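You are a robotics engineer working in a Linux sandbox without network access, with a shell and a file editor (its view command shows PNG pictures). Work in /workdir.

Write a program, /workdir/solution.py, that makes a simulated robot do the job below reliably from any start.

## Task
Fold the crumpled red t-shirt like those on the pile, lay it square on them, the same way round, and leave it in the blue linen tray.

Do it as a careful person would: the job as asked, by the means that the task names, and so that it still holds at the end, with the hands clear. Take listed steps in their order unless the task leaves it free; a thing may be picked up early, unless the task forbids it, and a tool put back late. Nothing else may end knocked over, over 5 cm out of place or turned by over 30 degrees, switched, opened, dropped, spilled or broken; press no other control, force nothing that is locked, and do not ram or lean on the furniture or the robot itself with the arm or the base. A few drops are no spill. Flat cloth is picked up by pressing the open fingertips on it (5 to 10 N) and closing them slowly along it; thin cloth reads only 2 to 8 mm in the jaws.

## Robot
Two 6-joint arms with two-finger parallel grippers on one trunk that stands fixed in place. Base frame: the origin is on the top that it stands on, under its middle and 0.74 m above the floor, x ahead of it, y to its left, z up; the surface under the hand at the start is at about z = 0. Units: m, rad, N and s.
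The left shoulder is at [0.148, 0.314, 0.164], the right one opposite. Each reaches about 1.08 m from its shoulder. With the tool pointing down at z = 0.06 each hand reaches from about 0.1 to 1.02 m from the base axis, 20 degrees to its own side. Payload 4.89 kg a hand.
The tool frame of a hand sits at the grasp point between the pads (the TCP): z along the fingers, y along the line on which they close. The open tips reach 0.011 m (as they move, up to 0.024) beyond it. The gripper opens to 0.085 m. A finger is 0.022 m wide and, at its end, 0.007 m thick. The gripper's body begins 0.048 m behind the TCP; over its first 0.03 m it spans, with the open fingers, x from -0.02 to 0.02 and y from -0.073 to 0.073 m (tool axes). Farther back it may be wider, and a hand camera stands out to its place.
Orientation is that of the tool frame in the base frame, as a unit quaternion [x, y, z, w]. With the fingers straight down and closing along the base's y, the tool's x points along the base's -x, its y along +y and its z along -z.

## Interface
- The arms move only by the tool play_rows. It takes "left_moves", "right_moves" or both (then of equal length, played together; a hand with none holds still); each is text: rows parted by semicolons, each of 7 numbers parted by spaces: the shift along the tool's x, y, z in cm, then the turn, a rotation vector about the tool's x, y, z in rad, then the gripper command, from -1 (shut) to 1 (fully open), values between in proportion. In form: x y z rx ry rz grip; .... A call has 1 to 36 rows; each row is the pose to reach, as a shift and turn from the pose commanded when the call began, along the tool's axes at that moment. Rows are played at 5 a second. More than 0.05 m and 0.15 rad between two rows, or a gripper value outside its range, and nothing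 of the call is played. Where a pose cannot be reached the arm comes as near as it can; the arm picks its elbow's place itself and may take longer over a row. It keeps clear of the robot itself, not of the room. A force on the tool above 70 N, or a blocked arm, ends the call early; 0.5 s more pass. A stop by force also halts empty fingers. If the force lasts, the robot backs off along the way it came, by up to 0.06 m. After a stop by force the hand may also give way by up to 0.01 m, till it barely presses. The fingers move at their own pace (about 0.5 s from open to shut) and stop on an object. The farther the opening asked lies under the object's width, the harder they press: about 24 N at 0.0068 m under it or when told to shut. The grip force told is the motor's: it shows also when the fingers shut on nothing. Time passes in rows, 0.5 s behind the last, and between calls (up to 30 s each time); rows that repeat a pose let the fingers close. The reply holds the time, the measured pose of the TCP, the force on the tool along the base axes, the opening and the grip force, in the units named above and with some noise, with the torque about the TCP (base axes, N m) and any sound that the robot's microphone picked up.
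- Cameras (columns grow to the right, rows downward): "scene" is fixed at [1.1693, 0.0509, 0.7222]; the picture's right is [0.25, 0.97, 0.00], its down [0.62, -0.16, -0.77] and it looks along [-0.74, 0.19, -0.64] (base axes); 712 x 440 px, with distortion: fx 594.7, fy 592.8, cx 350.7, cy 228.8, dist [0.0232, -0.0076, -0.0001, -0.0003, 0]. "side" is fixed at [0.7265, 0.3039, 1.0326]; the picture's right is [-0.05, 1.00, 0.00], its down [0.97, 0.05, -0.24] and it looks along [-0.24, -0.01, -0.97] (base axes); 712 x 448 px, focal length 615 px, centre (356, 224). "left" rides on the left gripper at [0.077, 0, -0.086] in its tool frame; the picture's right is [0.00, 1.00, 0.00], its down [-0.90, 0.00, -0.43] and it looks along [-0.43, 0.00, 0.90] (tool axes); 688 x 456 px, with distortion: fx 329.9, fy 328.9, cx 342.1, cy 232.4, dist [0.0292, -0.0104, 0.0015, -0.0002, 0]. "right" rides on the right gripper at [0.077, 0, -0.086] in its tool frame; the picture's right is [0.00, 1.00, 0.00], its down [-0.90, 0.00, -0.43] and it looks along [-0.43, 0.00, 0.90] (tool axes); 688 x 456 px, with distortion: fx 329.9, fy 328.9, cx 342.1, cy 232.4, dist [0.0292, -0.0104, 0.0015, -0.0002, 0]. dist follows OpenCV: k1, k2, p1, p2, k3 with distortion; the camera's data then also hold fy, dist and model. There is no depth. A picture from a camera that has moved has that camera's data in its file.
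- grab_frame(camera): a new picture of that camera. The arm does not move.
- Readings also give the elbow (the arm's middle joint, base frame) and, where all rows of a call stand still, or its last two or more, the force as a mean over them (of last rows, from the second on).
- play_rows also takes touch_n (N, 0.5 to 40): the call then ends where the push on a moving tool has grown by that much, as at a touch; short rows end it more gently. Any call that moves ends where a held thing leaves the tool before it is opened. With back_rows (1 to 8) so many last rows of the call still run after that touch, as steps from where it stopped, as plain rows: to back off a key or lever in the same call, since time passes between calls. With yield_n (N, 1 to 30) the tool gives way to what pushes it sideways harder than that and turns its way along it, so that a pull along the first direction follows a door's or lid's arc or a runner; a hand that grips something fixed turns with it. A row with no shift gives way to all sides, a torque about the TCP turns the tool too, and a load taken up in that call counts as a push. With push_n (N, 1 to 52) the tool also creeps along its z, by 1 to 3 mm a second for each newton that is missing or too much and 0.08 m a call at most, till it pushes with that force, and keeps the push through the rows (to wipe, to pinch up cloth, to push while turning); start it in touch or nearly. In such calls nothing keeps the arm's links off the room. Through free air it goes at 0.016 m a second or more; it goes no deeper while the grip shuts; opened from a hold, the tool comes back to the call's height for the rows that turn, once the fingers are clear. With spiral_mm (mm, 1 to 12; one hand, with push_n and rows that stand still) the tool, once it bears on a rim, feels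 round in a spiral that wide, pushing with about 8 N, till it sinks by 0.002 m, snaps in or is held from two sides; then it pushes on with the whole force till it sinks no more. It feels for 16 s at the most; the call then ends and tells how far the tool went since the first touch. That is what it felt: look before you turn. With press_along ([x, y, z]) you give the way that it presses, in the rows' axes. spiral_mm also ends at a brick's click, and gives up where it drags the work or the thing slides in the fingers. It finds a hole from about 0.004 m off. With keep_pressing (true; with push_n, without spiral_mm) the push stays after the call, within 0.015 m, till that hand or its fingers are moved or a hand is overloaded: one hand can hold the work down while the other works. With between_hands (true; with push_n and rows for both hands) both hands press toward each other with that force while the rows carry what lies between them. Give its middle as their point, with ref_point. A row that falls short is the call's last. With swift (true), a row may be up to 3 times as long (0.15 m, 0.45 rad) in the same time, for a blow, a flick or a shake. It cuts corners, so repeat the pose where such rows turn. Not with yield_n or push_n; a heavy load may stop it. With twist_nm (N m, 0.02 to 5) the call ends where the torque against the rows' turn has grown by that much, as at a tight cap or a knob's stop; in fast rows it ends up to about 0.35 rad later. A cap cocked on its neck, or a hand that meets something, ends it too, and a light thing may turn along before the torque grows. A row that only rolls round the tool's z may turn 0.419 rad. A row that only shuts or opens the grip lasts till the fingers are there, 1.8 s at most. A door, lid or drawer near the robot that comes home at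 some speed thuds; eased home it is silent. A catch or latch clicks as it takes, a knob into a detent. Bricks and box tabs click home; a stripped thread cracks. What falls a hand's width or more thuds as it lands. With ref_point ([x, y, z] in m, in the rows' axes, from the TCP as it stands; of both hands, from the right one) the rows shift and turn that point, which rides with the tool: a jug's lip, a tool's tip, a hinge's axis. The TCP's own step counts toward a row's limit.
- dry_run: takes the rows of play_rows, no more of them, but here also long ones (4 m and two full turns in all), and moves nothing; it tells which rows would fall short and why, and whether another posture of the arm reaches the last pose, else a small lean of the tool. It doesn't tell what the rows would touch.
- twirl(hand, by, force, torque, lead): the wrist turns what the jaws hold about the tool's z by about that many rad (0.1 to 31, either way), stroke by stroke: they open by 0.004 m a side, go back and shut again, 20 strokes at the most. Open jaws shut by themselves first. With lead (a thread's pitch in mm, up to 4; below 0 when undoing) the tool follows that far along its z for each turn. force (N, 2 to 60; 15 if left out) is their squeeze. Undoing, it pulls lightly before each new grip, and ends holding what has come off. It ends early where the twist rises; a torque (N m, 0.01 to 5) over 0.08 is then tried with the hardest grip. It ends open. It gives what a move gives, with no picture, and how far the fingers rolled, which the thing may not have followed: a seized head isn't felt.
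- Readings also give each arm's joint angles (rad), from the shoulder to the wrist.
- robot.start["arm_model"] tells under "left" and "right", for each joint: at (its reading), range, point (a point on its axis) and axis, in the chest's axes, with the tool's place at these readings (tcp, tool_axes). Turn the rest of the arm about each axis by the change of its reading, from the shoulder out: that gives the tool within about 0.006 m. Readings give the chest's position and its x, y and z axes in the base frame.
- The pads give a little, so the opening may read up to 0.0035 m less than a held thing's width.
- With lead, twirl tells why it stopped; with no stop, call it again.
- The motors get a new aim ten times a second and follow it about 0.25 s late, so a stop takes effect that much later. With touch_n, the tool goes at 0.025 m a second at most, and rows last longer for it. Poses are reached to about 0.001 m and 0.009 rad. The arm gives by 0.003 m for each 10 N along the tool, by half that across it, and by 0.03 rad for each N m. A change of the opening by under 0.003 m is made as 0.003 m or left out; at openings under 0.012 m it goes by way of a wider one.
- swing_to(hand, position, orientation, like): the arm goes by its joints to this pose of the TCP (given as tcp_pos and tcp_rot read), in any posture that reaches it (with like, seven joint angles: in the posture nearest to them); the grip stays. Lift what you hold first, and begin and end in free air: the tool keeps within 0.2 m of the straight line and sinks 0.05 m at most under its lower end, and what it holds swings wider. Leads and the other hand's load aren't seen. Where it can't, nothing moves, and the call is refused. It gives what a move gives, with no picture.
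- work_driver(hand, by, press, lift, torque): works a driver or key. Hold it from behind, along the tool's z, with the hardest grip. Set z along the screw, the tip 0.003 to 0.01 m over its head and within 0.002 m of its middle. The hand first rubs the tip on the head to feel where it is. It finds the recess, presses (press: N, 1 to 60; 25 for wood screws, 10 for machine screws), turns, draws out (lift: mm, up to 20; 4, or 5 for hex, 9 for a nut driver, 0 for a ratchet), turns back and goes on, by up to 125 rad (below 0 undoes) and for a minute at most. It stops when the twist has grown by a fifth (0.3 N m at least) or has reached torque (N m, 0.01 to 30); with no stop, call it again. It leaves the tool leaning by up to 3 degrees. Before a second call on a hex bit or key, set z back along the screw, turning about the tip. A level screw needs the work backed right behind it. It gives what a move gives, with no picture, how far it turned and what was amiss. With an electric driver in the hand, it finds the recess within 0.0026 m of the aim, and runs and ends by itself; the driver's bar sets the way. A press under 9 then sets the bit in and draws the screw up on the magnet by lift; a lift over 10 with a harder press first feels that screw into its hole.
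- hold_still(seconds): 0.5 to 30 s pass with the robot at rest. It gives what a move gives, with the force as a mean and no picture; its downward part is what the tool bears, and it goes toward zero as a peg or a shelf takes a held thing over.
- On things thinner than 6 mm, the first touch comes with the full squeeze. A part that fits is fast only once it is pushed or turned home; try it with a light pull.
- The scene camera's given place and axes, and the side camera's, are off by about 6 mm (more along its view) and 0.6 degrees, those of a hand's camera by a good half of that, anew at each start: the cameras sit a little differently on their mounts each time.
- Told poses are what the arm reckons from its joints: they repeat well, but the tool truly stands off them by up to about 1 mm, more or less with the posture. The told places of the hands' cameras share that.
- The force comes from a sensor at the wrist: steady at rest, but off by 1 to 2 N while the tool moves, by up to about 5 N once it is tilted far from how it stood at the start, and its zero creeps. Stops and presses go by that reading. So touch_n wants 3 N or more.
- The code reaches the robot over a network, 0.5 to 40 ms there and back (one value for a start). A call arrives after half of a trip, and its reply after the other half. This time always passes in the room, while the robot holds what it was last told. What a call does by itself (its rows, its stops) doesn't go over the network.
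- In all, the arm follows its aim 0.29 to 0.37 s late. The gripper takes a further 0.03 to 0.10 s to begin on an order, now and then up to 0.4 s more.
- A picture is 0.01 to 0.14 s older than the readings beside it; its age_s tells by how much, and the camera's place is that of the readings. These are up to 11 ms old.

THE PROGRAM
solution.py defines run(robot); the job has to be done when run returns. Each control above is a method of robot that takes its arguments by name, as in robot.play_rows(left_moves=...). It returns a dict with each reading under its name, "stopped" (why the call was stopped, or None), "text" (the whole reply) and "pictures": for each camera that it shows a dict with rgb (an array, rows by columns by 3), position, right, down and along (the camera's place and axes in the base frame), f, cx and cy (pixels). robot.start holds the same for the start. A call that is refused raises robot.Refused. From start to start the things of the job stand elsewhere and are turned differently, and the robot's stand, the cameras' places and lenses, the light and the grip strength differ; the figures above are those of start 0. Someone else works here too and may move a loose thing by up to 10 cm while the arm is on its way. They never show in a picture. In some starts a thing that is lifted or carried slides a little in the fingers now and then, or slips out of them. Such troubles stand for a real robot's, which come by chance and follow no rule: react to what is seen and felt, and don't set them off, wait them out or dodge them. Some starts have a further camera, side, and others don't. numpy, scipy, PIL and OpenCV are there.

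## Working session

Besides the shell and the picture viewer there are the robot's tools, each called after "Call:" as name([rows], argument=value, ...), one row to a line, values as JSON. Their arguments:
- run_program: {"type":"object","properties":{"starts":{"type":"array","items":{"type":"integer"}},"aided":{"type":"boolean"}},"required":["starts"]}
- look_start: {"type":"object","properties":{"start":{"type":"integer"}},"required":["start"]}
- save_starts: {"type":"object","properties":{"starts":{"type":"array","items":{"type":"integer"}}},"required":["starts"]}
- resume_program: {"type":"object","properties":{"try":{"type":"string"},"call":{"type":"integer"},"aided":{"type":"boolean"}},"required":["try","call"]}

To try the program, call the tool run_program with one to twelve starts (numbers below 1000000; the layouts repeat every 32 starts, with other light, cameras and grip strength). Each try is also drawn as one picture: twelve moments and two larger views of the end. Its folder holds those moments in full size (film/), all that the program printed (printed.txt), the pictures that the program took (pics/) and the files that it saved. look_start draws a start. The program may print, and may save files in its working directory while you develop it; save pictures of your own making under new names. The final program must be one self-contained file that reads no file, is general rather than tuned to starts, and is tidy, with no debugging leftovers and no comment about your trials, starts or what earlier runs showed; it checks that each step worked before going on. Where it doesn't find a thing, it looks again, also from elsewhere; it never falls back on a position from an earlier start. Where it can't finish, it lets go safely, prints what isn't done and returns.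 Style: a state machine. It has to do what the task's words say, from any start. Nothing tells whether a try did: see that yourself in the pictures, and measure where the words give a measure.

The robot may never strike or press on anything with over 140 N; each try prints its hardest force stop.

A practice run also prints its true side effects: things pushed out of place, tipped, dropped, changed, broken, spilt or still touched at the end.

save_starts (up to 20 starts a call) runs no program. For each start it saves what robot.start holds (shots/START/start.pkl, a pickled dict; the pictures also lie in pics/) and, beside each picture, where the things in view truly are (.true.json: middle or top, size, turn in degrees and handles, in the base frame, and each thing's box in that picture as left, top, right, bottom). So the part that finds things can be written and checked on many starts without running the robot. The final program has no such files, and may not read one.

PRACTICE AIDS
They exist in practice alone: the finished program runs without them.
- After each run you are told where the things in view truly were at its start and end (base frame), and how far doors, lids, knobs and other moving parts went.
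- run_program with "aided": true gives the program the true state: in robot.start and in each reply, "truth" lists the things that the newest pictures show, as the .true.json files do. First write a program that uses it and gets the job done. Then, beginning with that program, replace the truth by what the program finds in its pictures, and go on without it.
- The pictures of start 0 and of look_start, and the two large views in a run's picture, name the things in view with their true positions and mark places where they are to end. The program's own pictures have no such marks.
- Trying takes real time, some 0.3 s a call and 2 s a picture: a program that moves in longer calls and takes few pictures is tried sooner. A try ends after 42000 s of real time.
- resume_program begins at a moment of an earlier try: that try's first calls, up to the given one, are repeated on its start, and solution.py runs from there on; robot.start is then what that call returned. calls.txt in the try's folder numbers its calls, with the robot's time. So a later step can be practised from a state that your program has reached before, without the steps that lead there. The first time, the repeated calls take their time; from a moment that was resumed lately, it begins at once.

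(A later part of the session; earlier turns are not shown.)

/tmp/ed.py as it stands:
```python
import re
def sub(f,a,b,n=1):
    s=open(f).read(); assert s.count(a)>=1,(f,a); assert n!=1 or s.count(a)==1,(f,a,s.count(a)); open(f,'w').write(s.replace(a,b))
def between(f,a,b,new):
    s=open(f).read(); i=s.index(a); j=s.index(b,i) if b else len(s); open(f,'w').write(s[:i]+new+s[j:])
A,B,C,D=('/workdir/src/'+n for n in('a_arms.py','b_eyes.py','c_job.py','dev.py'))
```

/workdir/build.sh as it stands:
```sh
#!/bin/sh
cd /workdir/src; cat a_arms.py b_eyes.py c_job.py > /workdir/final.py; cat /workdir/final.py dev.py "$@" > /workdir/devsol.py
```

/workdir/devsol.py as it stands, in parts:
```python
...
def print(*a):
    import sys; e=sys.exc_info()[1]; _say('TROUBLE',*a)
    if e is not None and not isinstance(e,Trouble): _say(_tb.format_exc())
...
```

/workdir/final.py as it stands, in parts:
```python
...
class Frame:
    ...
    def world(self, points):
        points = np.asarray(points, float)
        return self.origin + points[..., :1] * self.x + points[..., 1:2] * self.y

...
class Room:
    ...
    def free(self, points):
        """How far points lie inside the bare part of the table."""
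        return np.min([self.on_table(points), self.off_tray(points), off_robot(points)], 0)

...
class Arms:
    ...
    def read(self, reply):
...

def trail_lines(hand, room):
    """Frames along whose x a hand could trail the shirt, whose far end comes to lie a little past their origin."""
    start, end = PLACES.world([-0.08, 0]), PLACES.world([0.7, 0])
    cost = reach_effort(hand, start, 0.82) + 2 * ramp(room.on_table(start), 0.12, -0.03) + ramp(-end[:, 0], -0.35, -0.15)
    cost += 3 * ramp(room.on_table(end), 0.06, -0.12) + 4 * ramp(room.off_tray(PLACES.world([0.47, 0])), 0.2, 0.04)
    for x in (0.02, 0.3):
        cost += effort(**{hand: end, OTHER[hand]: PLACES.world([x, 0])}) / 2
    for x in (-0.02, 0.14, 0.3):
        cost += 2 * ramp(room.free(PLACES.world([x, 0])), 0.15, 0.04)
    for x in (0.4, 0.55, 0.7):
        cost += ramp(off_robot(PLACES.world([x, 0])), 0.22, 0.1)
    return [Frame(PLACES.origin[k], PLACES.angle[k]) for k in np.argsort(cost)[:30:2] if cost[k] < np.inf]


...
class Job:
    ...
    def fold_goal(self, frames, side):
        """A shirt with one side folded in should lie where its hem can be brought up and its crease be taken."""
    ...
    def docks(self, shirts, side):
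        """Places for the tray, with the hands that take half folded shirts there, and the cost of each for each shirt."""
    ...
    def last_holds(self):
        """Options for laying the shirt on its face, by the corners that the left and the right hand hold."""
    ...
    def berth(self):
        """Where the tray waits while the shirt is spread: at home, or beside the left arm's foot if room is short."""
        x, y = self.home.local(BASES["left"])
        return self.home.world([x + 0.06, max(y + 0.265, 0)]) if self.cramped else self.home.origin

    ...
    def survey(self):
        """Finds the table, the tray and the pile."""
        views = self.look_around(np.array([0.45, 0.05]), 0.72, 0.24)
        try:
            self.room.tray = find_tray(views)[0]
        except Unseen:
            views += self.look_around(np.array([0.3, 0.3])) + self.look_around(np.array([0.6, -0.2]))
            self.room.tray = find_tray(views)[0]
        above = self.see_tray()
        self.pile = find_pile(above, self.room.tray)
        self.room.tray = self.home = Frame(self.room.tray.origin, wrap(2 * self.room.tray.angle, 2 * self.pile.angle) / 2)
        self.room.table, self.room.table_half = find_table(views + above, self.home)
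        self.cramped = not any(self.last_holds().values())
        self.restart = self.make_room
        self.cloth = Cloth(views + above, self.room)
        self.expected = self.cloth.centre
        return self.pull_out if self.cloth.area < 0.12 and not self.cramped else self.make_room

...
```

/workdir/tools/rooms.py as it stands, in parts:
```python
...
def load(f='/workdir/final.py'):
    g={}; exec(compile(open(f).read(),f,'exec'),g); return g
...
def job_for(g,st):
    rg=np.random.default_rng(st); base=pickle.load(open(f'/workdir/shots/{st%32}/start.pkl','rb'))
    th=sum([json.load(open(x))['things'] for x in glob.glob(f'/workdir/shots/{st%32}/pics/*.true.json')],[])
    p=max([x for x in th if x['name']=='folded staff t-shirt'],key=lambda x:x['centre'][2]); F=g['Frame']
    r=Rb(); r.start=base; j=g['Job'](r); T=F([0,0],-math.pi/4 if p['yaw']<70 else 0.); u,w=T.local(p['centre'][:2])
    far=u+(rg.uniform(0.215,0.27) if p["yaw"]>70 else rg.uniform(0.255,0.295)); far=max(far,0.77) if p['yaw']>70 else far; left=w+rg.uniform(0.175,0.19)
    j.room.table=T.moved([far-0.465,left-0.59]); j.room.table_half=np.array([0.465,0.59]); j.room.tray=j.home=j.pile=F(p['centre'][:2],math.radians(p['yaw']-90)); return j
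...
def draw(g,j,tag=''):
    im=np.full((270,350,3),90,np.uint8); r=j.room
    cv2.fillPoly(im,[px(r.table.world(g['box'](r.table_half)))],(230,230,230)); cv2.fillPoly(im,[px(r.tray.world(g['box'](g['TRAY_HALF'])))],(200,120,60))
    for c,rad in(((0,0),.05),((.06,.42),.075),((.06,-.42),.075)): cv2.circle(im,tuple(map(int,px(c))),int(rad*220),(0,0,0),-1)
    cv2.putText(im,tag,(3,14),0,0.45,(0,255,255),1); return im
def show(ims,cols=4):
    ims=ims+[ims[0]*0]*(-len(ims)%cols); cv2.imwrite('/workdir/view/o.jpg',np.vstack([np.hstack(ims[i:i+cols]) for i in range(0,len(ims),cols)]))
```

```bash
cd /workdir && cat src/dev.py tools/pl.py tools/rooms.py sim/many.sh sim/reg.sh; cat sim/go.py
```

```text
# ================================================================ development wrapper
import time as _time, pickle as _pickle, os as _os, traceback as _tb
DEV = dict(stop=None, resume=None, max_miss=1, states=30)
class _Log:
    f=None; n=0; t0=_time.time(); dir='.'; robot=None; calls=0; clock=0
def _say(*a):
    m=' '.join(str(x) for x in a)
    if _Log.f is None: _Log.f=open(_Log.dir+'/log.txt','a')
    _Log.f.write(f'{_time.time()-_Log.t0:5.0f}s t={_Log.clock:5.1f} #{_Log.calls} {m}\n'); _Log.f.flush()
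def _r(v,n=3): return np.round(np.asarray(v,float),n).tolist()
def _fr(f): return f'({f.origin[0]:.3f},{f.origin[1]:.3f},{math.degrees(f.angle):.1f})'
class _Spy:
    def __init__(s,r): s.r=r; s.start=r.start; s.Refused=r.Refused
    def __getattr__(s,name):
        def call(**k):
            o=getattr(s.r,name)(**k); _Log.calls+=1; _Log.clock=o.get('clock',_Log.clock)
            if name!='grab_frame':
                m=name[:4]+' '+','.join(a for a in k if 'moves' not in a and a!='swift')
                for h in HANDS: m+=f" | {_r(o[h+'_tcp_pos'])} F{_r(o[h+'_force'],1)} g{o[h+'_finger_gap']}"
                if o['stopped']: m+=' STOP '+o['stopped'][:80]
                for l in o['text'].split('\n'):
                    if 'reach' in l or 'sound' in l or 'heard' in l: m+='\n      ! '+l[:220]
                _say(' ',m)
                if DEV.get('film') and name=='play_rows' and min(o['left_finger_gap'],o['right_finger_gap'])<0.02 and 'push_n' not in k:
                    f=s.r.grab_frame(camera='scene'); _Log.calls+=1; cv2.imwrite(f"{_Log.dir}/c{_Log.calls:03d}_{_last.get('state','')}.jpg",(255*(f['pictures']['scene']['rgb'][:,:,::-1]/255.)**0.7).astype(np.uint8),[1,85])
            for t in o.get('truth',None) or []:
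                if name=='grab_frame' and t['name']=='red staff t-shirt': _last['truth']=t
                if name=='grab_frame' and t['name']=='red staff t-shirt' and 'neck' in t and t['neck']!=getattr(s,'neck',0): s.neck=t['neck']; _say('    truth open',t['lies_open'],'neck',t['neck'],'own',t['own_corners'],'top',t['top_z']); _last.get('state')=='check' and _say('    TRUTH',[x for x in o['truth'] if 'shirt' in x['name']])
            return o
        return call
def _px(p): return ((np.asarray(p)[...,:2]-CORNER)/CELL)[...,::-1].round().astype(np.int32)
_last={}
def _show(tag,views=None,z=0.006,lines=(),dots=(),mask=None):
    views=views or _last['views']; im=np.zeros((*GRID.shape[:2],3),np.float32); n=np.zeros(GRID.shape[:2],np.float32)
    for v in views: c,k=v.from_above(z); im+=c*k[...,None]; n+=k
    im=(np.clip(im/np.maximum(n,1)[...,None]*0.9,0,1)**0.75*255).astype(np.uint8)
    if mask is not None: cv2.drawContours(im,cv2.findContours(mask.astype(np.uint8),0,1)[0],-1,(255,255,0),1)
    for l in lines: cv2.polylines(im,[_px(l)],True,(0,255,255),1)
    for d in dots:
        if d is not None: cv2.circle(im,tuple(map(int,_px(d))),3,(0,255,0),-1)
    im=np.ascontiguousarray(im[::-1,::-1][70:520,100:660]); cv2.putText(im,tag,(4,16),0,0.55,(255,128,0),2); _Log.n+=1
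    cv2.imwrite(f'{_Log.dir}/d{_Log.n:02d}_{tag.split()[0]}.jpg',im[:,:,::-1],[1,88])
def _wrap(owner,name,after):
    f=getattr(owner,name) if not isinstance(owner,dict) else owner[name]
    def g(*a,**k):
        o=f(*a,**k); after(o,*a,**k); return o
    g.__name__=name
    if isinstance(owner,dict): owner[name]=g
    else: setattr(owner,name,g)
def _cloth(o,s,views,room): _last.update(views=list(views),cloth=s,room=room,lines=[],dots=[],tag=''); _say(f'  cloth area {s.area:.3f} hidden {s.hidden:.4f} up {s.face_up} letters {s.lettered} at {_r(s.centre)}')
def _match(o,s,outline,angles): _last['lines'].append(o[0].world(outline[0])); _last['tag']+=f' {o[1]:.2f}'; _say(f'  match {_fr(o[0])} iou {o[1]:.3f}')
def _laid(o,s,ends): _last['dots']+=list(o.values()); _say('  as_laid',{k:v is not None and _r(v) for k,v in o.items()})
def _flush(tag):
    if _last.get('cloth') is not None and _last.get('tag') is not None:
        r=_last['room']; _show(tag+_last['tag'],lines=_last['lines']+[r.table.world(box(r.table_half)),r.tray.world(box(TRAY_HALF))],dots=_last['dots'],mask=_last['cloth'].mask); _last['tag']=None
def _pinch(s,hands,*a,**k):
    if _last.get('dots') is not None: _last['dots']+=[s.point(h) for h in hands]
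    _flush(_last.get('state','')); return _pinch0(s,hands,*a,**k)
_pinch0=Arms.pinch; Arms.pinch=_pinch
_c0=Cloth.__init__
def _c1(s,*a): _flush(_last.get('state','')) if _last.get('lines') else None; _c0(s,*a); _cloth(None,s,*a)
Cloth.__init__=_c1
def _tagged(f):
    def g(*a,**k):
        if _last.get('tag') is None: _last['tag']=''
        return f(*a,**k)
    return g
def _dbl(o,s,ends):
    _say(f'  doubled iou {o[0]:.3f} pleats {o[3]:.3f}')
    if o[1] is not None: _last['tag']+=f' d{o[0]:.2f}'; q=o[1].local(np.vstack([np.linspace(a,b,8) for a,b in zip(OUTLINE,np.roll(OUTLINE,-1,0))])); q[:,1]=np.maximum(abs(q[:,1])-o[3],0); _last['lines']=[o[2].world(q)]
_wrap(Cloth,'doubled',_tagged(_dbl)); _wrap(Cloth,'match',_tagged(_match)); _wrap(Cloth,'as_laid',_laid)
_wrap(Cloth,'align',_tagged(lambda o,s,f,p:(_last['lines'].append(o[0].world(p)),_say(f'  align {_fr(o[0])} mm',np.nan_to_num(o[1]*1000,nan=-1).round().astype(int).tolist())))); _wrap(Cloth,'edge',lambda o,s,f,p,w:_say(f'  edge from {_r(p)} way {w}: {o:.3f}'))
_wrap(Cloth,'squared',_tagged(lambda o,s,f,sd,st,*a:(_last['lines'].append(o.world(folded_outline(sd,0 if st[0]<0.2 else WAIST))),_say(f'  squared {_fr(o)} side {sd}'))))
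_wrap(Cloth,'straightened',lambda o,s,f,sd:_say(f'  straight {_fr(o)} side {sd}')); _wrap(globals(),'packet_flaws',lambda o,v,p:_say('  flaws',{k:round(float(x),2) for k,x in o.items()})); _wrap(globals(),'tray_strays',lambda o,v,r:o and _say('  TRAY STRAYS'))
_wrap(globals(),'find_tray',lambda o,v,*a:_say('  tray',_fr(o[0]),f'seen {o[1]:.2f}'))
_wrap(globals(),'find_pile',lambda o,v,t:(_say('  pile',_fr(o)),_show('pile',v,PILE_TOP,[o.world(PILE_OUTLINE)])))
_wrap(globals(),'find_table',lambda o,v,t:(_say('  table',_fr(o[0]),_r(o[1])),_show('table',v,0,[o[0].world(box(o[1])),t.world(box(TRAY_HALF))])))
def _looked(o,*a,**k):
    _last.update(seen=o)
    if DEV.get('raw') and _last.get('state') in('survey','fold_hem','measure','check','finish','fetch_tray'):
        for i,v in enumerate(o):
            n=f"{_Log.dir}/r{_Log.calls:03d}_{_last['state']}{i}"; cv2.imwrite(n+'.jpg',v.picture['rgb'][:,:,::-1],[1,95]); _pickle.dump(({k:x for k,x in v.picture.items() if k!='rgb'},cv2.imencode('.png',v.layers[...,3].astype(np.uint8))[1]),open(n+'.pkl','wb'))
_wrap(Job,'look',_looked)
_lb0=Job.left_behind
def _lb(s):
    _last['truth']=None; _V=View.__init__; got=[]
    def v(o,*a): _V(o,*a); got.append(o)
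    View.__init__=v; r=_lb0(s); View.__init__=_V; spot=s.shirt.world(box([0.04,0.02])+[0.56,s.side*0.11])
    _show('peel',got,0.006,[spot,s.shirt.world(folded_outline(s.side,WAIST))]); n=f"{_Log.dir}/r{_Log.calls:03d}_peel0"; cv2.imwrite(n+'.jpg',got[0].picture['rgb'][:,:,::-1],[1,95])
    _pickle.dump(({k:x for k,x in got[0].picture.items() if k!='rgb'},cv2.imencode('.png',got[0].layers[...,3].astype(np.uint8))[1]),open(n+'.pkl','wb'))
    t=_last['truth']; _say('  left_behind',r,'scoop',BITE,TILT,SWEEP,'truth',t and t.get('neck'))
    if r and DEV.get('scoops'): globals().update(zip(('BITE','TILT','SWEEP'),DEV['scoops'][s.scoops%len(DEV['scoops'])]))
    return r
Job.left_behind=_lb
def print(*a):
    import sys; e=sys.exc_info()[1]; _say('TROUBLE',*a)
    if e is not None and not isinstance(e,Trouble): _say(_tb.format_exc())
def run(robot):
    robot=_Spy(robot); job=Job(robot); state=job.survey
    if DEV['resume']:
        c=np.array(robot.start['left_tcp_pos']+robot.start['right_tcp_pos']); import glob
        S=[_pickle.load(open(f,'rb')) for p in DEV['resume'] for f in glob.glob(p)]; S=min(S,key=lambda d:np.abs(d['at']-c).max())
        F=lambda v:Frame(*v[1:]) if isinstance(v,tuple) and v[:1]==('F',) else v
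        job.__dict__.update({k:F(v) for k,v in S['job'].items()}); job.room.__dict__.update({k:F(v) for k,v in S['room'].items()})
        job.packet=job.packet and Packet(*job.packet); job.arms.pose=S['pose']; job.arms.holding=S['holding']; job.arms.read(robot.start); job.restart=job.assess; state=getattr(job,S['state']); _Log.calls=S['calls']
        if S['cloth']: job.cloth=Cloth.__new__(Cloth); job.cloth.__dict__.update(S['cloth']); job.cloth.evidence=1.0*job.cloth.mask-job.cloth.clear
    DEV.get('setup',lambda j:None)(job); seen=set()
    for _ in range(DEV['states']):
        name=state.__name__; _say('STATE',name); _last['state']=name
        P=lambda d:{k:('F',v.origin,v.angle) if isinstance(v,Frame) else tuple(v) if isinstance(v,Packet) else v for k,v in d.items() if k not in('robot','room','arms','cloth','finals','option','restart','tried')}
        o=job.arms.reply
        _pickle.dump(dict(at=np.array(list(o['left_tcp_pos'])+list(o['right_tcp_pos'])),job=P(job.__dict__),room=P(job.room.__dict__),pose=job.arms.pose,holding=job.arms.holding,state=name,calls=_Log.calls,
                          cloth=job.cloth and {k:v for k,v in job.cloth.__dict__.items() if k!='evidence'}),open(f'{_Log.dir}/s{_Log.calls:03d}_{name}.pkl','wb'))
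        if name==DEV['stop'] or _Log.clock>DEV.get('tmax',1e9) and name in('pull_out','trail','spread','recover'): break
        if name==DEV.get('stop2') and name in seen: break
        seen.add(name); m=job.misses; state=job.step(state)
        if name=='check':
            _show('check',_last['seen'],0.06,[job.pile.world(PILE_OUTLINE)])
            if DEV.get('redo') and state==job.finish and DEV['redo'](job,robot): job.undone['folded']='x'; job.restart=job.assess; state=job.take_back; DEV.update(redo=None,stop='pull_out')
        if state is None or job.misses>DEV['max_miss']: break
    _flush('end'); _say('END'); _Log.f.close(); _Log.f=None
import sys,time,itertools; sys.path.insert(0,'/workdir/tools'); from rooms import *
g=load(); ims=[]
def put(j,tag,opts,outline,dock=False):
    im=draw(g,j,tag+(f' {opts[0].cost:.1f}' if opts else ' -'))
    if opts:
        o=opts[0]; F=o.frame; cv2.polylines(im,[px(F.world(outline))],True,(0,0,200),2)
        for h,cc in(('left',(0,200,0)),('right',(0,140,255))):
            P=px([F.world(p[h]) for _,p in o.layout.stages]); cv2.polylines(im,[P],False,cc,1); cv2.circle(im,tuple(map(int,P[-1])),3,cc,-1)
        if dock:
            F1=g['Frame']([F.origin],np.array([F.angle])); t=''
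            for side in(1,-1): t+=f' {side}:{j.fold_goal(F1,side)[0]:.1f}'
            side=-dock[0][1]; d,c=j.docks(F,side); D,hs=d[c.argmin()]; cv2.polylines(im,[px(D.world(g['box'](g['TRAY_HALF'])))],True,(200,60,0),1); cv2.putText(im,f'{hs[0]} {c.min():.1f} {t} flat {j.flat_goal(F1,dock)[0]:.1f}',(3,262),0,0.42,(0,255,255),1)
            cv2.polylines(im,[px(F.world(g['folded_outline'](side,g['WAIST'])))],True,(200,0,200),1)
    ims.append(im)
for a in sys.argv[1:]:
    st,*b=a.split(':'); st=int(st); j=job_for(g,st); j.room.tray=j.home.moved([-float(b[0]),-float(b[1]) if len(b)>1 else 0]) if b else j.home; j.span=0.76; t=time.time()
    put(j,f'{st} diag',sorted([o for L in g['rough_layouts'](0.76) for o in g['placements'](L,j.room,j.diagonal_goal)],key=lambda o:o.cost),np.array([[0,.38],[0,-.38],[-.42,-.12],[-.42,.12]]))
    j.finals={c:g['placements'](g['flat_layout'](c),j.room,lambda f:j.flat_goal(f,c)) for c in itertools.permutations(g['CORNERS'],2) if g['hold_of'](c)}
    for c,o in j.finals.items():
        if g['hold_of'](c)==('hem','shoulder'): put(j,f'L={c[0][0]} {c[0][1]}',o,g['OUTLINE'],c)
    print(st,round(time.time()-t,1),end='; ')
show(ims,5)
import pickle,json,glob,math,numpy as np,cv2,sys
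def load(f='/workdir/final.py'):
    g={}; exec(compile(open(f).read(),f,'exec'),g); return g
class Rb:
    class Refused(Exception): pass
def job_for(g,st):
    rg=np.random.default_rng(st); base=pickle.load(open(f'/workdir/shots/{st%32}/start.pkl','rb'))
    th=sum([json.load(open(x))['things'] for x in glob.glob(f'/workdir/shots/{st%32}/pics/*.true.json')],[])
    p=max([x for x in th if x['name']=='folded staff t-shirt'],key=lambda x:x['centre'][2]); F=g['Frame']
    r=Rb(); r.start=base; j=g['Job'](r); T=F([0,0],-math.pi/4 if p['yaw']<70 else 0.); u,w=T.local(p['centre'][:2])
    far=u+(rg.uniform(0.215,0.27) if p["yaw"]>70 else rg.uniform(0.255,0.295)); far=max(far,0.77) if p['yaw']>70 else far; left=w+rg.uniform(0.175,0.19)
    j.room.table=T.moved([far-0.465,left-0.59]); j.room.table_half=np.array([0.465,0.59]); j.room.tray=j.home=j.pile=F(p['centre'][:2],math.radians(p['yaw']-90)); return j
def px(p): p=np.asarray(p); return np.stack([(0.85-p[...,1])*220,(0.95-p[...,0])*220],-1).round().astype(np.int32)
def draw(g,j,tag=''):
    im=np.full((270,350,3),90,np.uint8); r=j.room
    cv2.fillPoly(im,[px(r.table.world(g['box'](r.table_half)))],(230,230,230)); cv2.fillPoly(im,[px(r.tray.world(g['box'](g['TRAY_HALF'])))],(200,120,60))
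    for c,rad in(((0,0),.05),((.06,.42),.075),((.06,-.42),.075)): cv2.circle(im,tuple(map(int,px(c))),int(rad*220),(0,0,0),-1)
    cv2.putText(im,tag,(3,14),0,0.45,(0,255,255),1); return im
def show(ims,cols=4):
    ims=ims+[ims[0]*0]*(-len(ims)%cols); cv2.imwrite('/workdir/view/o.jpg',np.vstack([np.hstack(ims[i:i+cols]) for i in range(0,len(ims),cols)]))
#!/bin/sh
# many.sh "opts" starts...
cd /workdir/sim; o=$1; shift; export OMP_NUM_THREADS=1 OPENBLAS_NUM_THREADS=1
printf '%s\n' "$@" | xargs -P2 -I{} sh -c "python3 go.py {} $o > /tmp/o{} 2>&1"; for s in "$@"; do cut -c1-700 /tmp/o$s; done
#!/bin/sh
# reg.sh tag "opts" starts... : local regression on a frozen copy of the program
cd /workdir/sim; t=$1; o=$2; shift; shift; export OMP_NUM_THREADS=1 OPENBLAS_NUM_THREADS=1; cp ../devsol.py /tmp/dev_$t.py; rm -f /tmp/reg_$t.txt
for s in "$@"; do a=$(( (s*37)%60 - 120 )); SRC=/tmp/dev_$t.py nice -n 15 python3 go.py $s $(echo "$o" | sed "s/ANG/$a/") 2>&1 | cut -c1-800 >> /tmp/reg_$t.txt; done
import sys,shutil,os,time; from world import *
st=int(sys.argv[1]); opt=eval('dict('+','.join(sys.argv[2:])+')'); d=f'/workdir/sim/out/{st}'; shutil.rmtree(d,ignore_errors=True); os.makedirs(d)
g={}; src=os.environ.get('SRC','/workdir/devsol.py'); exec(compile(open(src).read(),src,'exec'),g); g['LAST_INSETS']=(0.024,0.024); g['ZIGZAG'][:3]=[(0.33,0.035,0.51,1),(0.2,0.293,0.278,1),(0.2,0.138,0.172,.4)]; g['FOUR_LAYERS']=0; g['_Log'].dir=d; g['DEV'].update(opt)
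w=World(st,out=1,slip=opt.get('slip',0))
if opt.get('flat'):
    x,y,a,f=opt['flat']; q=np.c_[UV[:,1]-0.34,UV[:,0]*f]@axes(math.radians(a))[:2,:2]; X[:,:2]=q+[x,y]; X[:,2]=0.003; V[:]=0
w.every=opt.get('every',5); t=time.time(); g['run'](w)
w.frames.append(w.top(w.pile,800)); w.save(d+'/film.jpg',6)
print(st,f'{time.time()-t:.0f}s t={w.t:.0f}',w.verdict(),w.notes[:5]); print('  ',' '.join(l.split('STATE')[1].strip() if 'STATE' in l else '['+l.split('TROUBLE')[1].strip()+']' for l in open(d+'/log.txt') if 'STATE' in l or 'TROUBLE' in l))
```

```bash
cd /workdir && cat > tools/pl.py <<'EOF'
import sys,time,itertools; sys.path.insert(0,'/workdir/tools'); from rooms import *
g=load(); ims=[]
def put(j,tag,opts,outline,dock=False):
    im=draw(g,j,tag+(f' {opts[0].cost:.1f}' if opts else ' -'))
    if opts:
        o=opts[0]; F=o.frame; cv2.polylines(im,[px(F.world(outline))],True,(0,0,200),2)
        for h,cc in(('left',(0,200,0)),('right',(0,140,255))):
            P=px([F.world(p[h]) for _,p in o.layout.stages]); cv2.polylines(im,[P],False,cc,1); cv2.circle(im,tuple(map(int,P[-1])),3,cc,-1)
        if dock:
            F1=g['Frame']([F.origin],np.array([F.angle])); t=''
            for side in(1,-1): t+=f' {side}:{j.fold_goal(F1,side)[0]:.1f}'
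            side=dock[0][1]*(1 if j.cramped else -1); d,c=j.docks(F,side); D,hs=d[c.argmin()]; cv2.polylines(im,[px(D.world(g['box'](g['TRAY_HALF'])))],True,(200,60,0),1); cv2.putText(im,f'{hs[0]} {c.min():.1f} {t}',(3,262),0,0.42,(0,255,255),1)
            cv2.polylines(im,[px(F.world(g['folded_outline'](side,g['WAIST'])))],True,(200,0,200),1)
    ims.append(im)
for a in sys.argv[1:]:
    st=int(a); j=job_for(g,st); j.span=0.76; t=time.time()
    j.cramped=not any(j.last_holds().values()); j.room.tray=g['Frame'](j.berth(),j.home.angle)
    put(j,f'{st} {j.cramped} diag',sorted([o for L in g['rough_layouts'](0.76) for o in g['placements'](L,j.room,j.diagonal_goal)],key=lambda o:o.cost),np.array([[0,.38],[0,-.38],[-.42,-.12],[-.42,.12]]))
    for h,cc in(('left',(0,200,0)),('right',(0,140,255))):
        L=g['trail_lines'](h,j.room)
        if L: cv2.arrowedLine(ims[-1],*[tuple(map(int,px(L[0].world([x,0])))) for x in(0,.7)],cc,1)
    j.finals=j.last_holds()
    for c,o in j.finals.items():
        if g['hold_of'](c)==('hem','shoulder'): put(j,f'L={c[0][0]} {c[0][1]}',o,g['folded_outline'](c[0][1],0) if j.cramped else g['OUTLINE'],c)
    print(st,round(time.time()-t,1),end='; ')
show(ims,5)
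EOF
python3 tools/pl.py 4 9 23 28 29
```

```text
4 3.5; 9 3.7; 23 3.6; 28 3.7; 29 3.5; 
```

View /workdir/view/o.jpg

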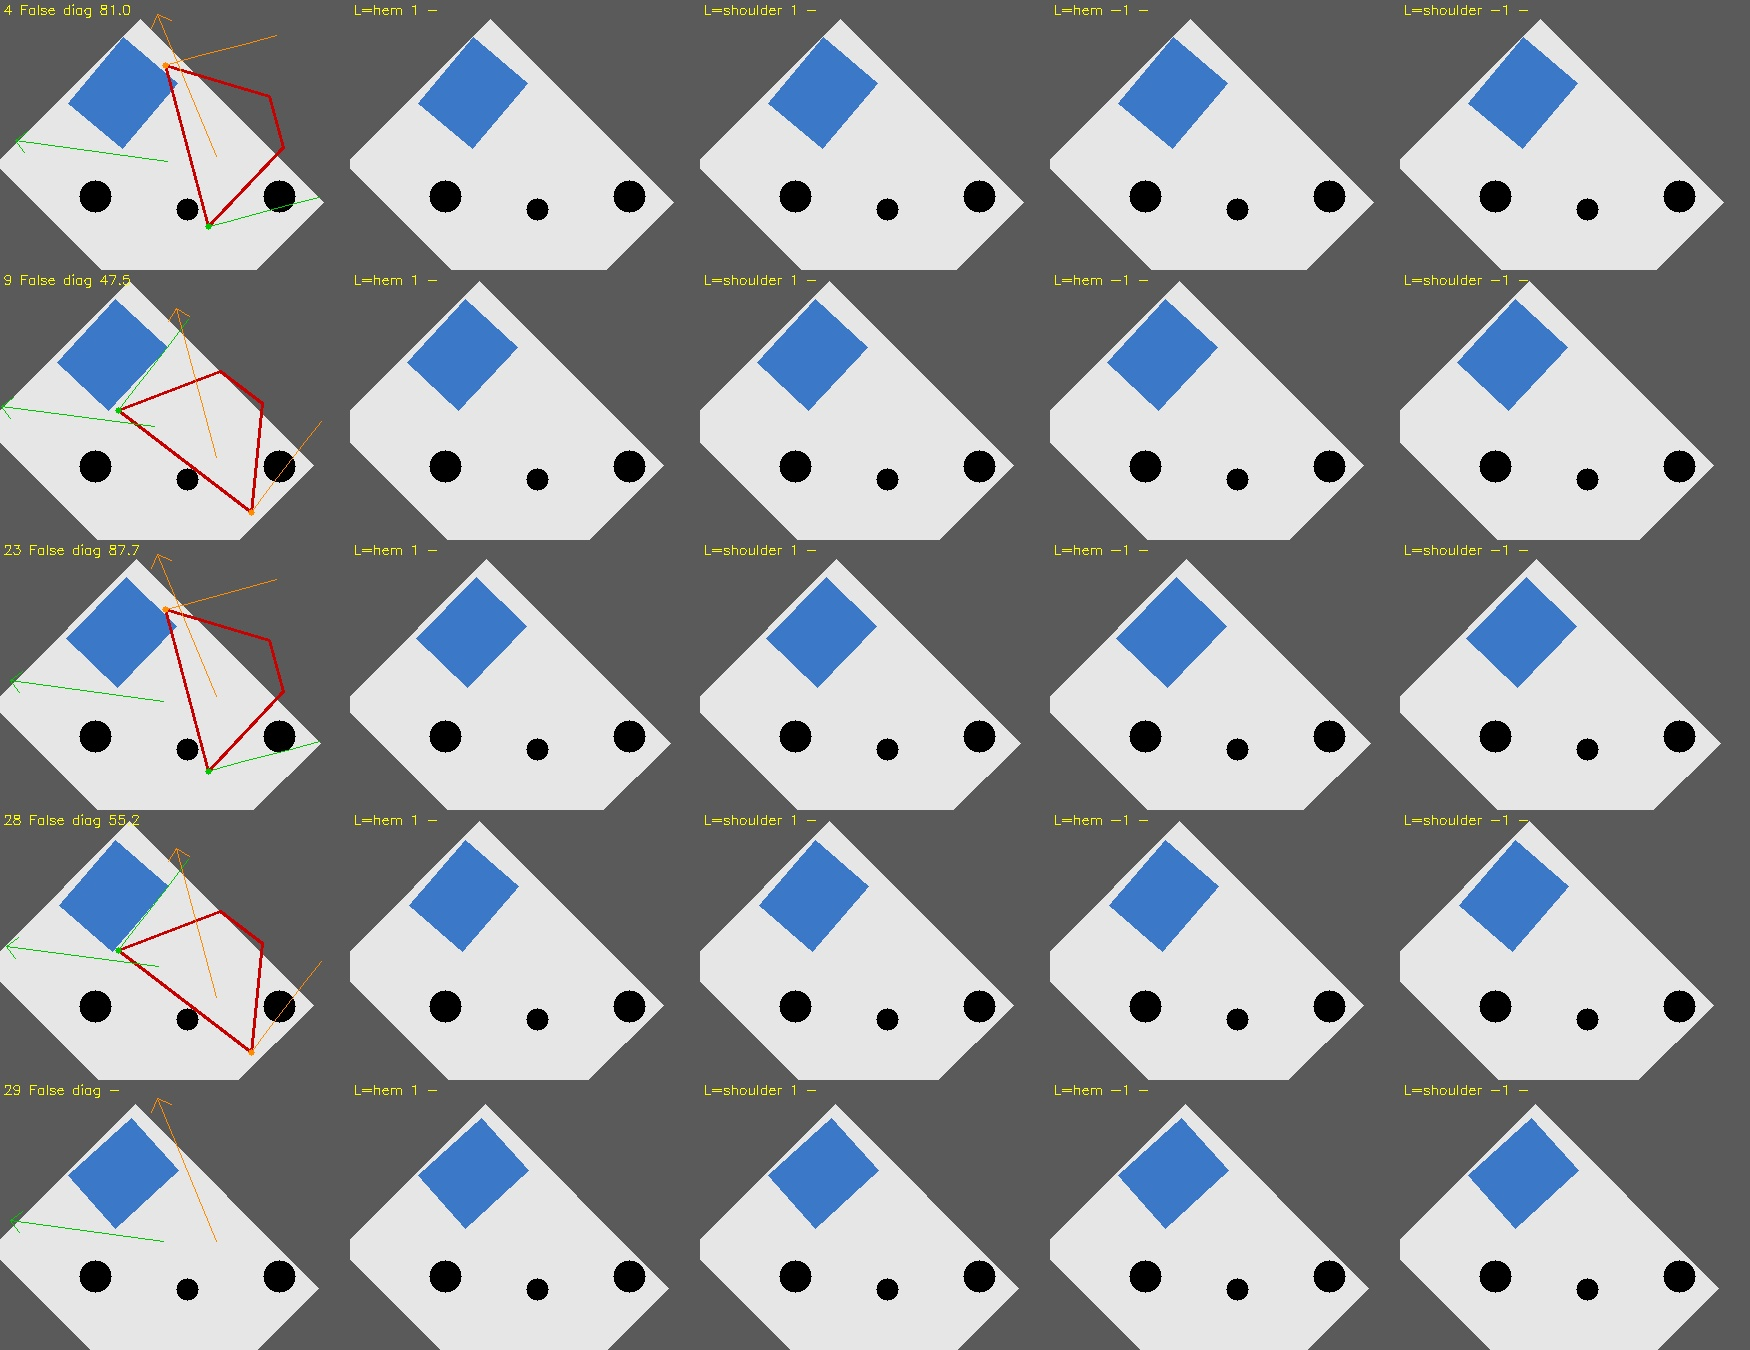

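```bash
cd /workdir && cat > /tmp/t1.py <<'EOF'
import sys; sys.path.insert(0,'/workdir/tools'); from rooms import *
g=load()
for st in (4,9,23,28,29,0,1,2,3,5,8,13,18,22):
    j=job_for(g,st); H=j.last_holds()
    print(st,{f'{c[0][0][:2]}{c[0][1]}{c[1][0][:2]}{c[1][1]}':round(o[0].cost,1) for c,o in H.items() if o}, 'free',round(float(j.room.free(g['HANG_PLACE'])),3))
EOF
python3 /tmp/t1.py
```

```text
4 {'he1he-1': np.float64(196.7)} free 0.095
9 {'he1he-1': np.float64(165.1)} free 0.11
23 {'he1he-1': np.float64(187.8)} free 0.091
28 {'he1he-1': np.float64(168.1)} free 0.111
29 {'he1he-1': np.float64(191.5)} free 0.07
0 {'he1sl1': np.float64(40.1), 'he1sh1': np.float64(33.4), 'he1he-1': np.float64(17.3), 'sl1he1': np.float64(54.8), 'sh1he1': np.float64(25.6), 'he-1he1': np.float64(24.6), 'he-1sl-1': np.float64(53.7), 'he-1sh-1': np.float64(12.9), 'sl-1he-1': np.float64(42.3), 'sh-1he-1': np.float64(17.7)} free 0.318
1 {'he1sl1': np.float64(38.3), 'he1sh1': np.float64(24.0), 'he1he-1': np.float64(19.6), 'sh1he1': np.float64(31.8), 'he-1he1': np.float64(19.3), 'he-1sl-1': np.float64(68.3), 'he-1sh-1': np.float64(8.6), 'sl-1he-1': np.float64(82.3), 'sh-1he-1': np.float64(20.8)} free 0.343
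2 {'he1sl1': np.float64(41.0), 'he1sh1': np.float64(33.6), 'he1he-1': np.float64(18.1), 'sl1he1': np.float64(56.4), 'sh1he1': np.float64(25.7), 'he-1he1': np.float64(23.3), 'he-1sl-1': np.float64(57.8), 'he-1sh-1': np.float64(12.6), 'sl-1he-1': np.float64(46.2), 'sh-1he-1': np.float64(18.5)} free 0.305
3 {'he1sl1': np.float64(20.2), 'he1sh1': np.float64(15.5), 'he1he-1': np.float64(22.6), 'sl1he1': np.float64(45.8), 'sh1he1': np.float64(24.5), 'he-1he1': np.float64(17.5), 'he-1sl-1': np.float64(59.2), 'he-1sh-1': np.float64(9.6), 'sl-1he-1': np.float64(59.4), 'sh-1he-1': np.float64(19.3)} free 0.359
5 {'he1sl1': np.float64(26.3), 'he1sh1': np.float64(26.1), 'he1he-1': np.float64(17.8), 'sl1he1': np.float64(35.3), 'sh1he1': np.float64(20.1), 'he-1he1': np.float64(25.0), 'he-1sl-1': np.float64(23.0), 'he-1sh-1': np.float64(9.8), 'sl-1he-1': np.float64(41.4), 'sh-1he-1': np.float64(17.4)} free 0.275
8 {'he1sl1': np.float64(55.9), 'he1sh1': np.float64(48.3), 'he1he-1': np.float64(20.2), 'sh1he1': np.float64(43.5), 'he-1he1': np.float64(22.8), 'he-1sl-1': np.float64(60.8), 'he-1sh-1': np.float64(9.6), 'sl-1he-1': np.float64(141.6), 'sh-1he-1': np.float64(24.7)} free 0.29
13 {'he1sl1': np.float64(46.0), 'he1sh1': np.float64(25.6), 'he1he-1': np.float64(19.0), 'sh1he1': np.float64(31.8), 'he-1he1': np.float64(18.9), 'he-1sl-1': np.float64(64.5), 'he-1sh-1': np.float64(8.6), 'sl-1he-1': np.float64(76.1), 'sh-1he-1': np.float64(20.1)} free 0.345
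18 {'he1sl1': np.float64(45.6), 'he1sh1': np.float64(35.5), 'he1he-1': np.float64(19.4), 'sh1he1': np.float64(34.8), 'he-1he1': np.float64(20.4), 'he-1sl-1': np.float64(68.8), 'he-1sh-1': np.float64(8.7), 'sl-1he-1': np.float64(111.4), 'sh-1he-1': np.float64(20.7)} free 0.323
22 {'he1sl1': np.float64(26.1), 'he1sh1': np.float64(24.5), 'he1he-1': np.float64(19.2), 'sl1he1': np.float64(30.1), 'sh1he1': np.float64(17.4), 'he-1he1': np.float64(30.3), 'he-1sl-1': np.float64(14.4), 'he-1sh-1': np.float64(8.4), 'sl-1he-1': np.float64(43.2), 'sh-1he-1': np.float64(17.5)} free 0.213
```

```bash
cd /workdir && cat > /tmp/e2.py <<'EOF'
exec(open('/tmp/ed.py').read())
sub(C,"self.cramped = not any(self.last_holds().values())","self.cramped = all(options[0].cost > 60 for options in self.last_holds().values() if options)")
EOF
python3 /tmp/e2.py; sed -i 's/j.cramped=not any(j.last_holds().values())/j.cramped=all(o[0].cost>60 for o in j.last_holds().values() if o)/' tools/pl.py; ./build.sh; python3 tools/pl.py 4 9 23 28 29
```

```text
4 2.5; 9 2.8; 23 3.1; 28 3.2; 29 3.0; 
```

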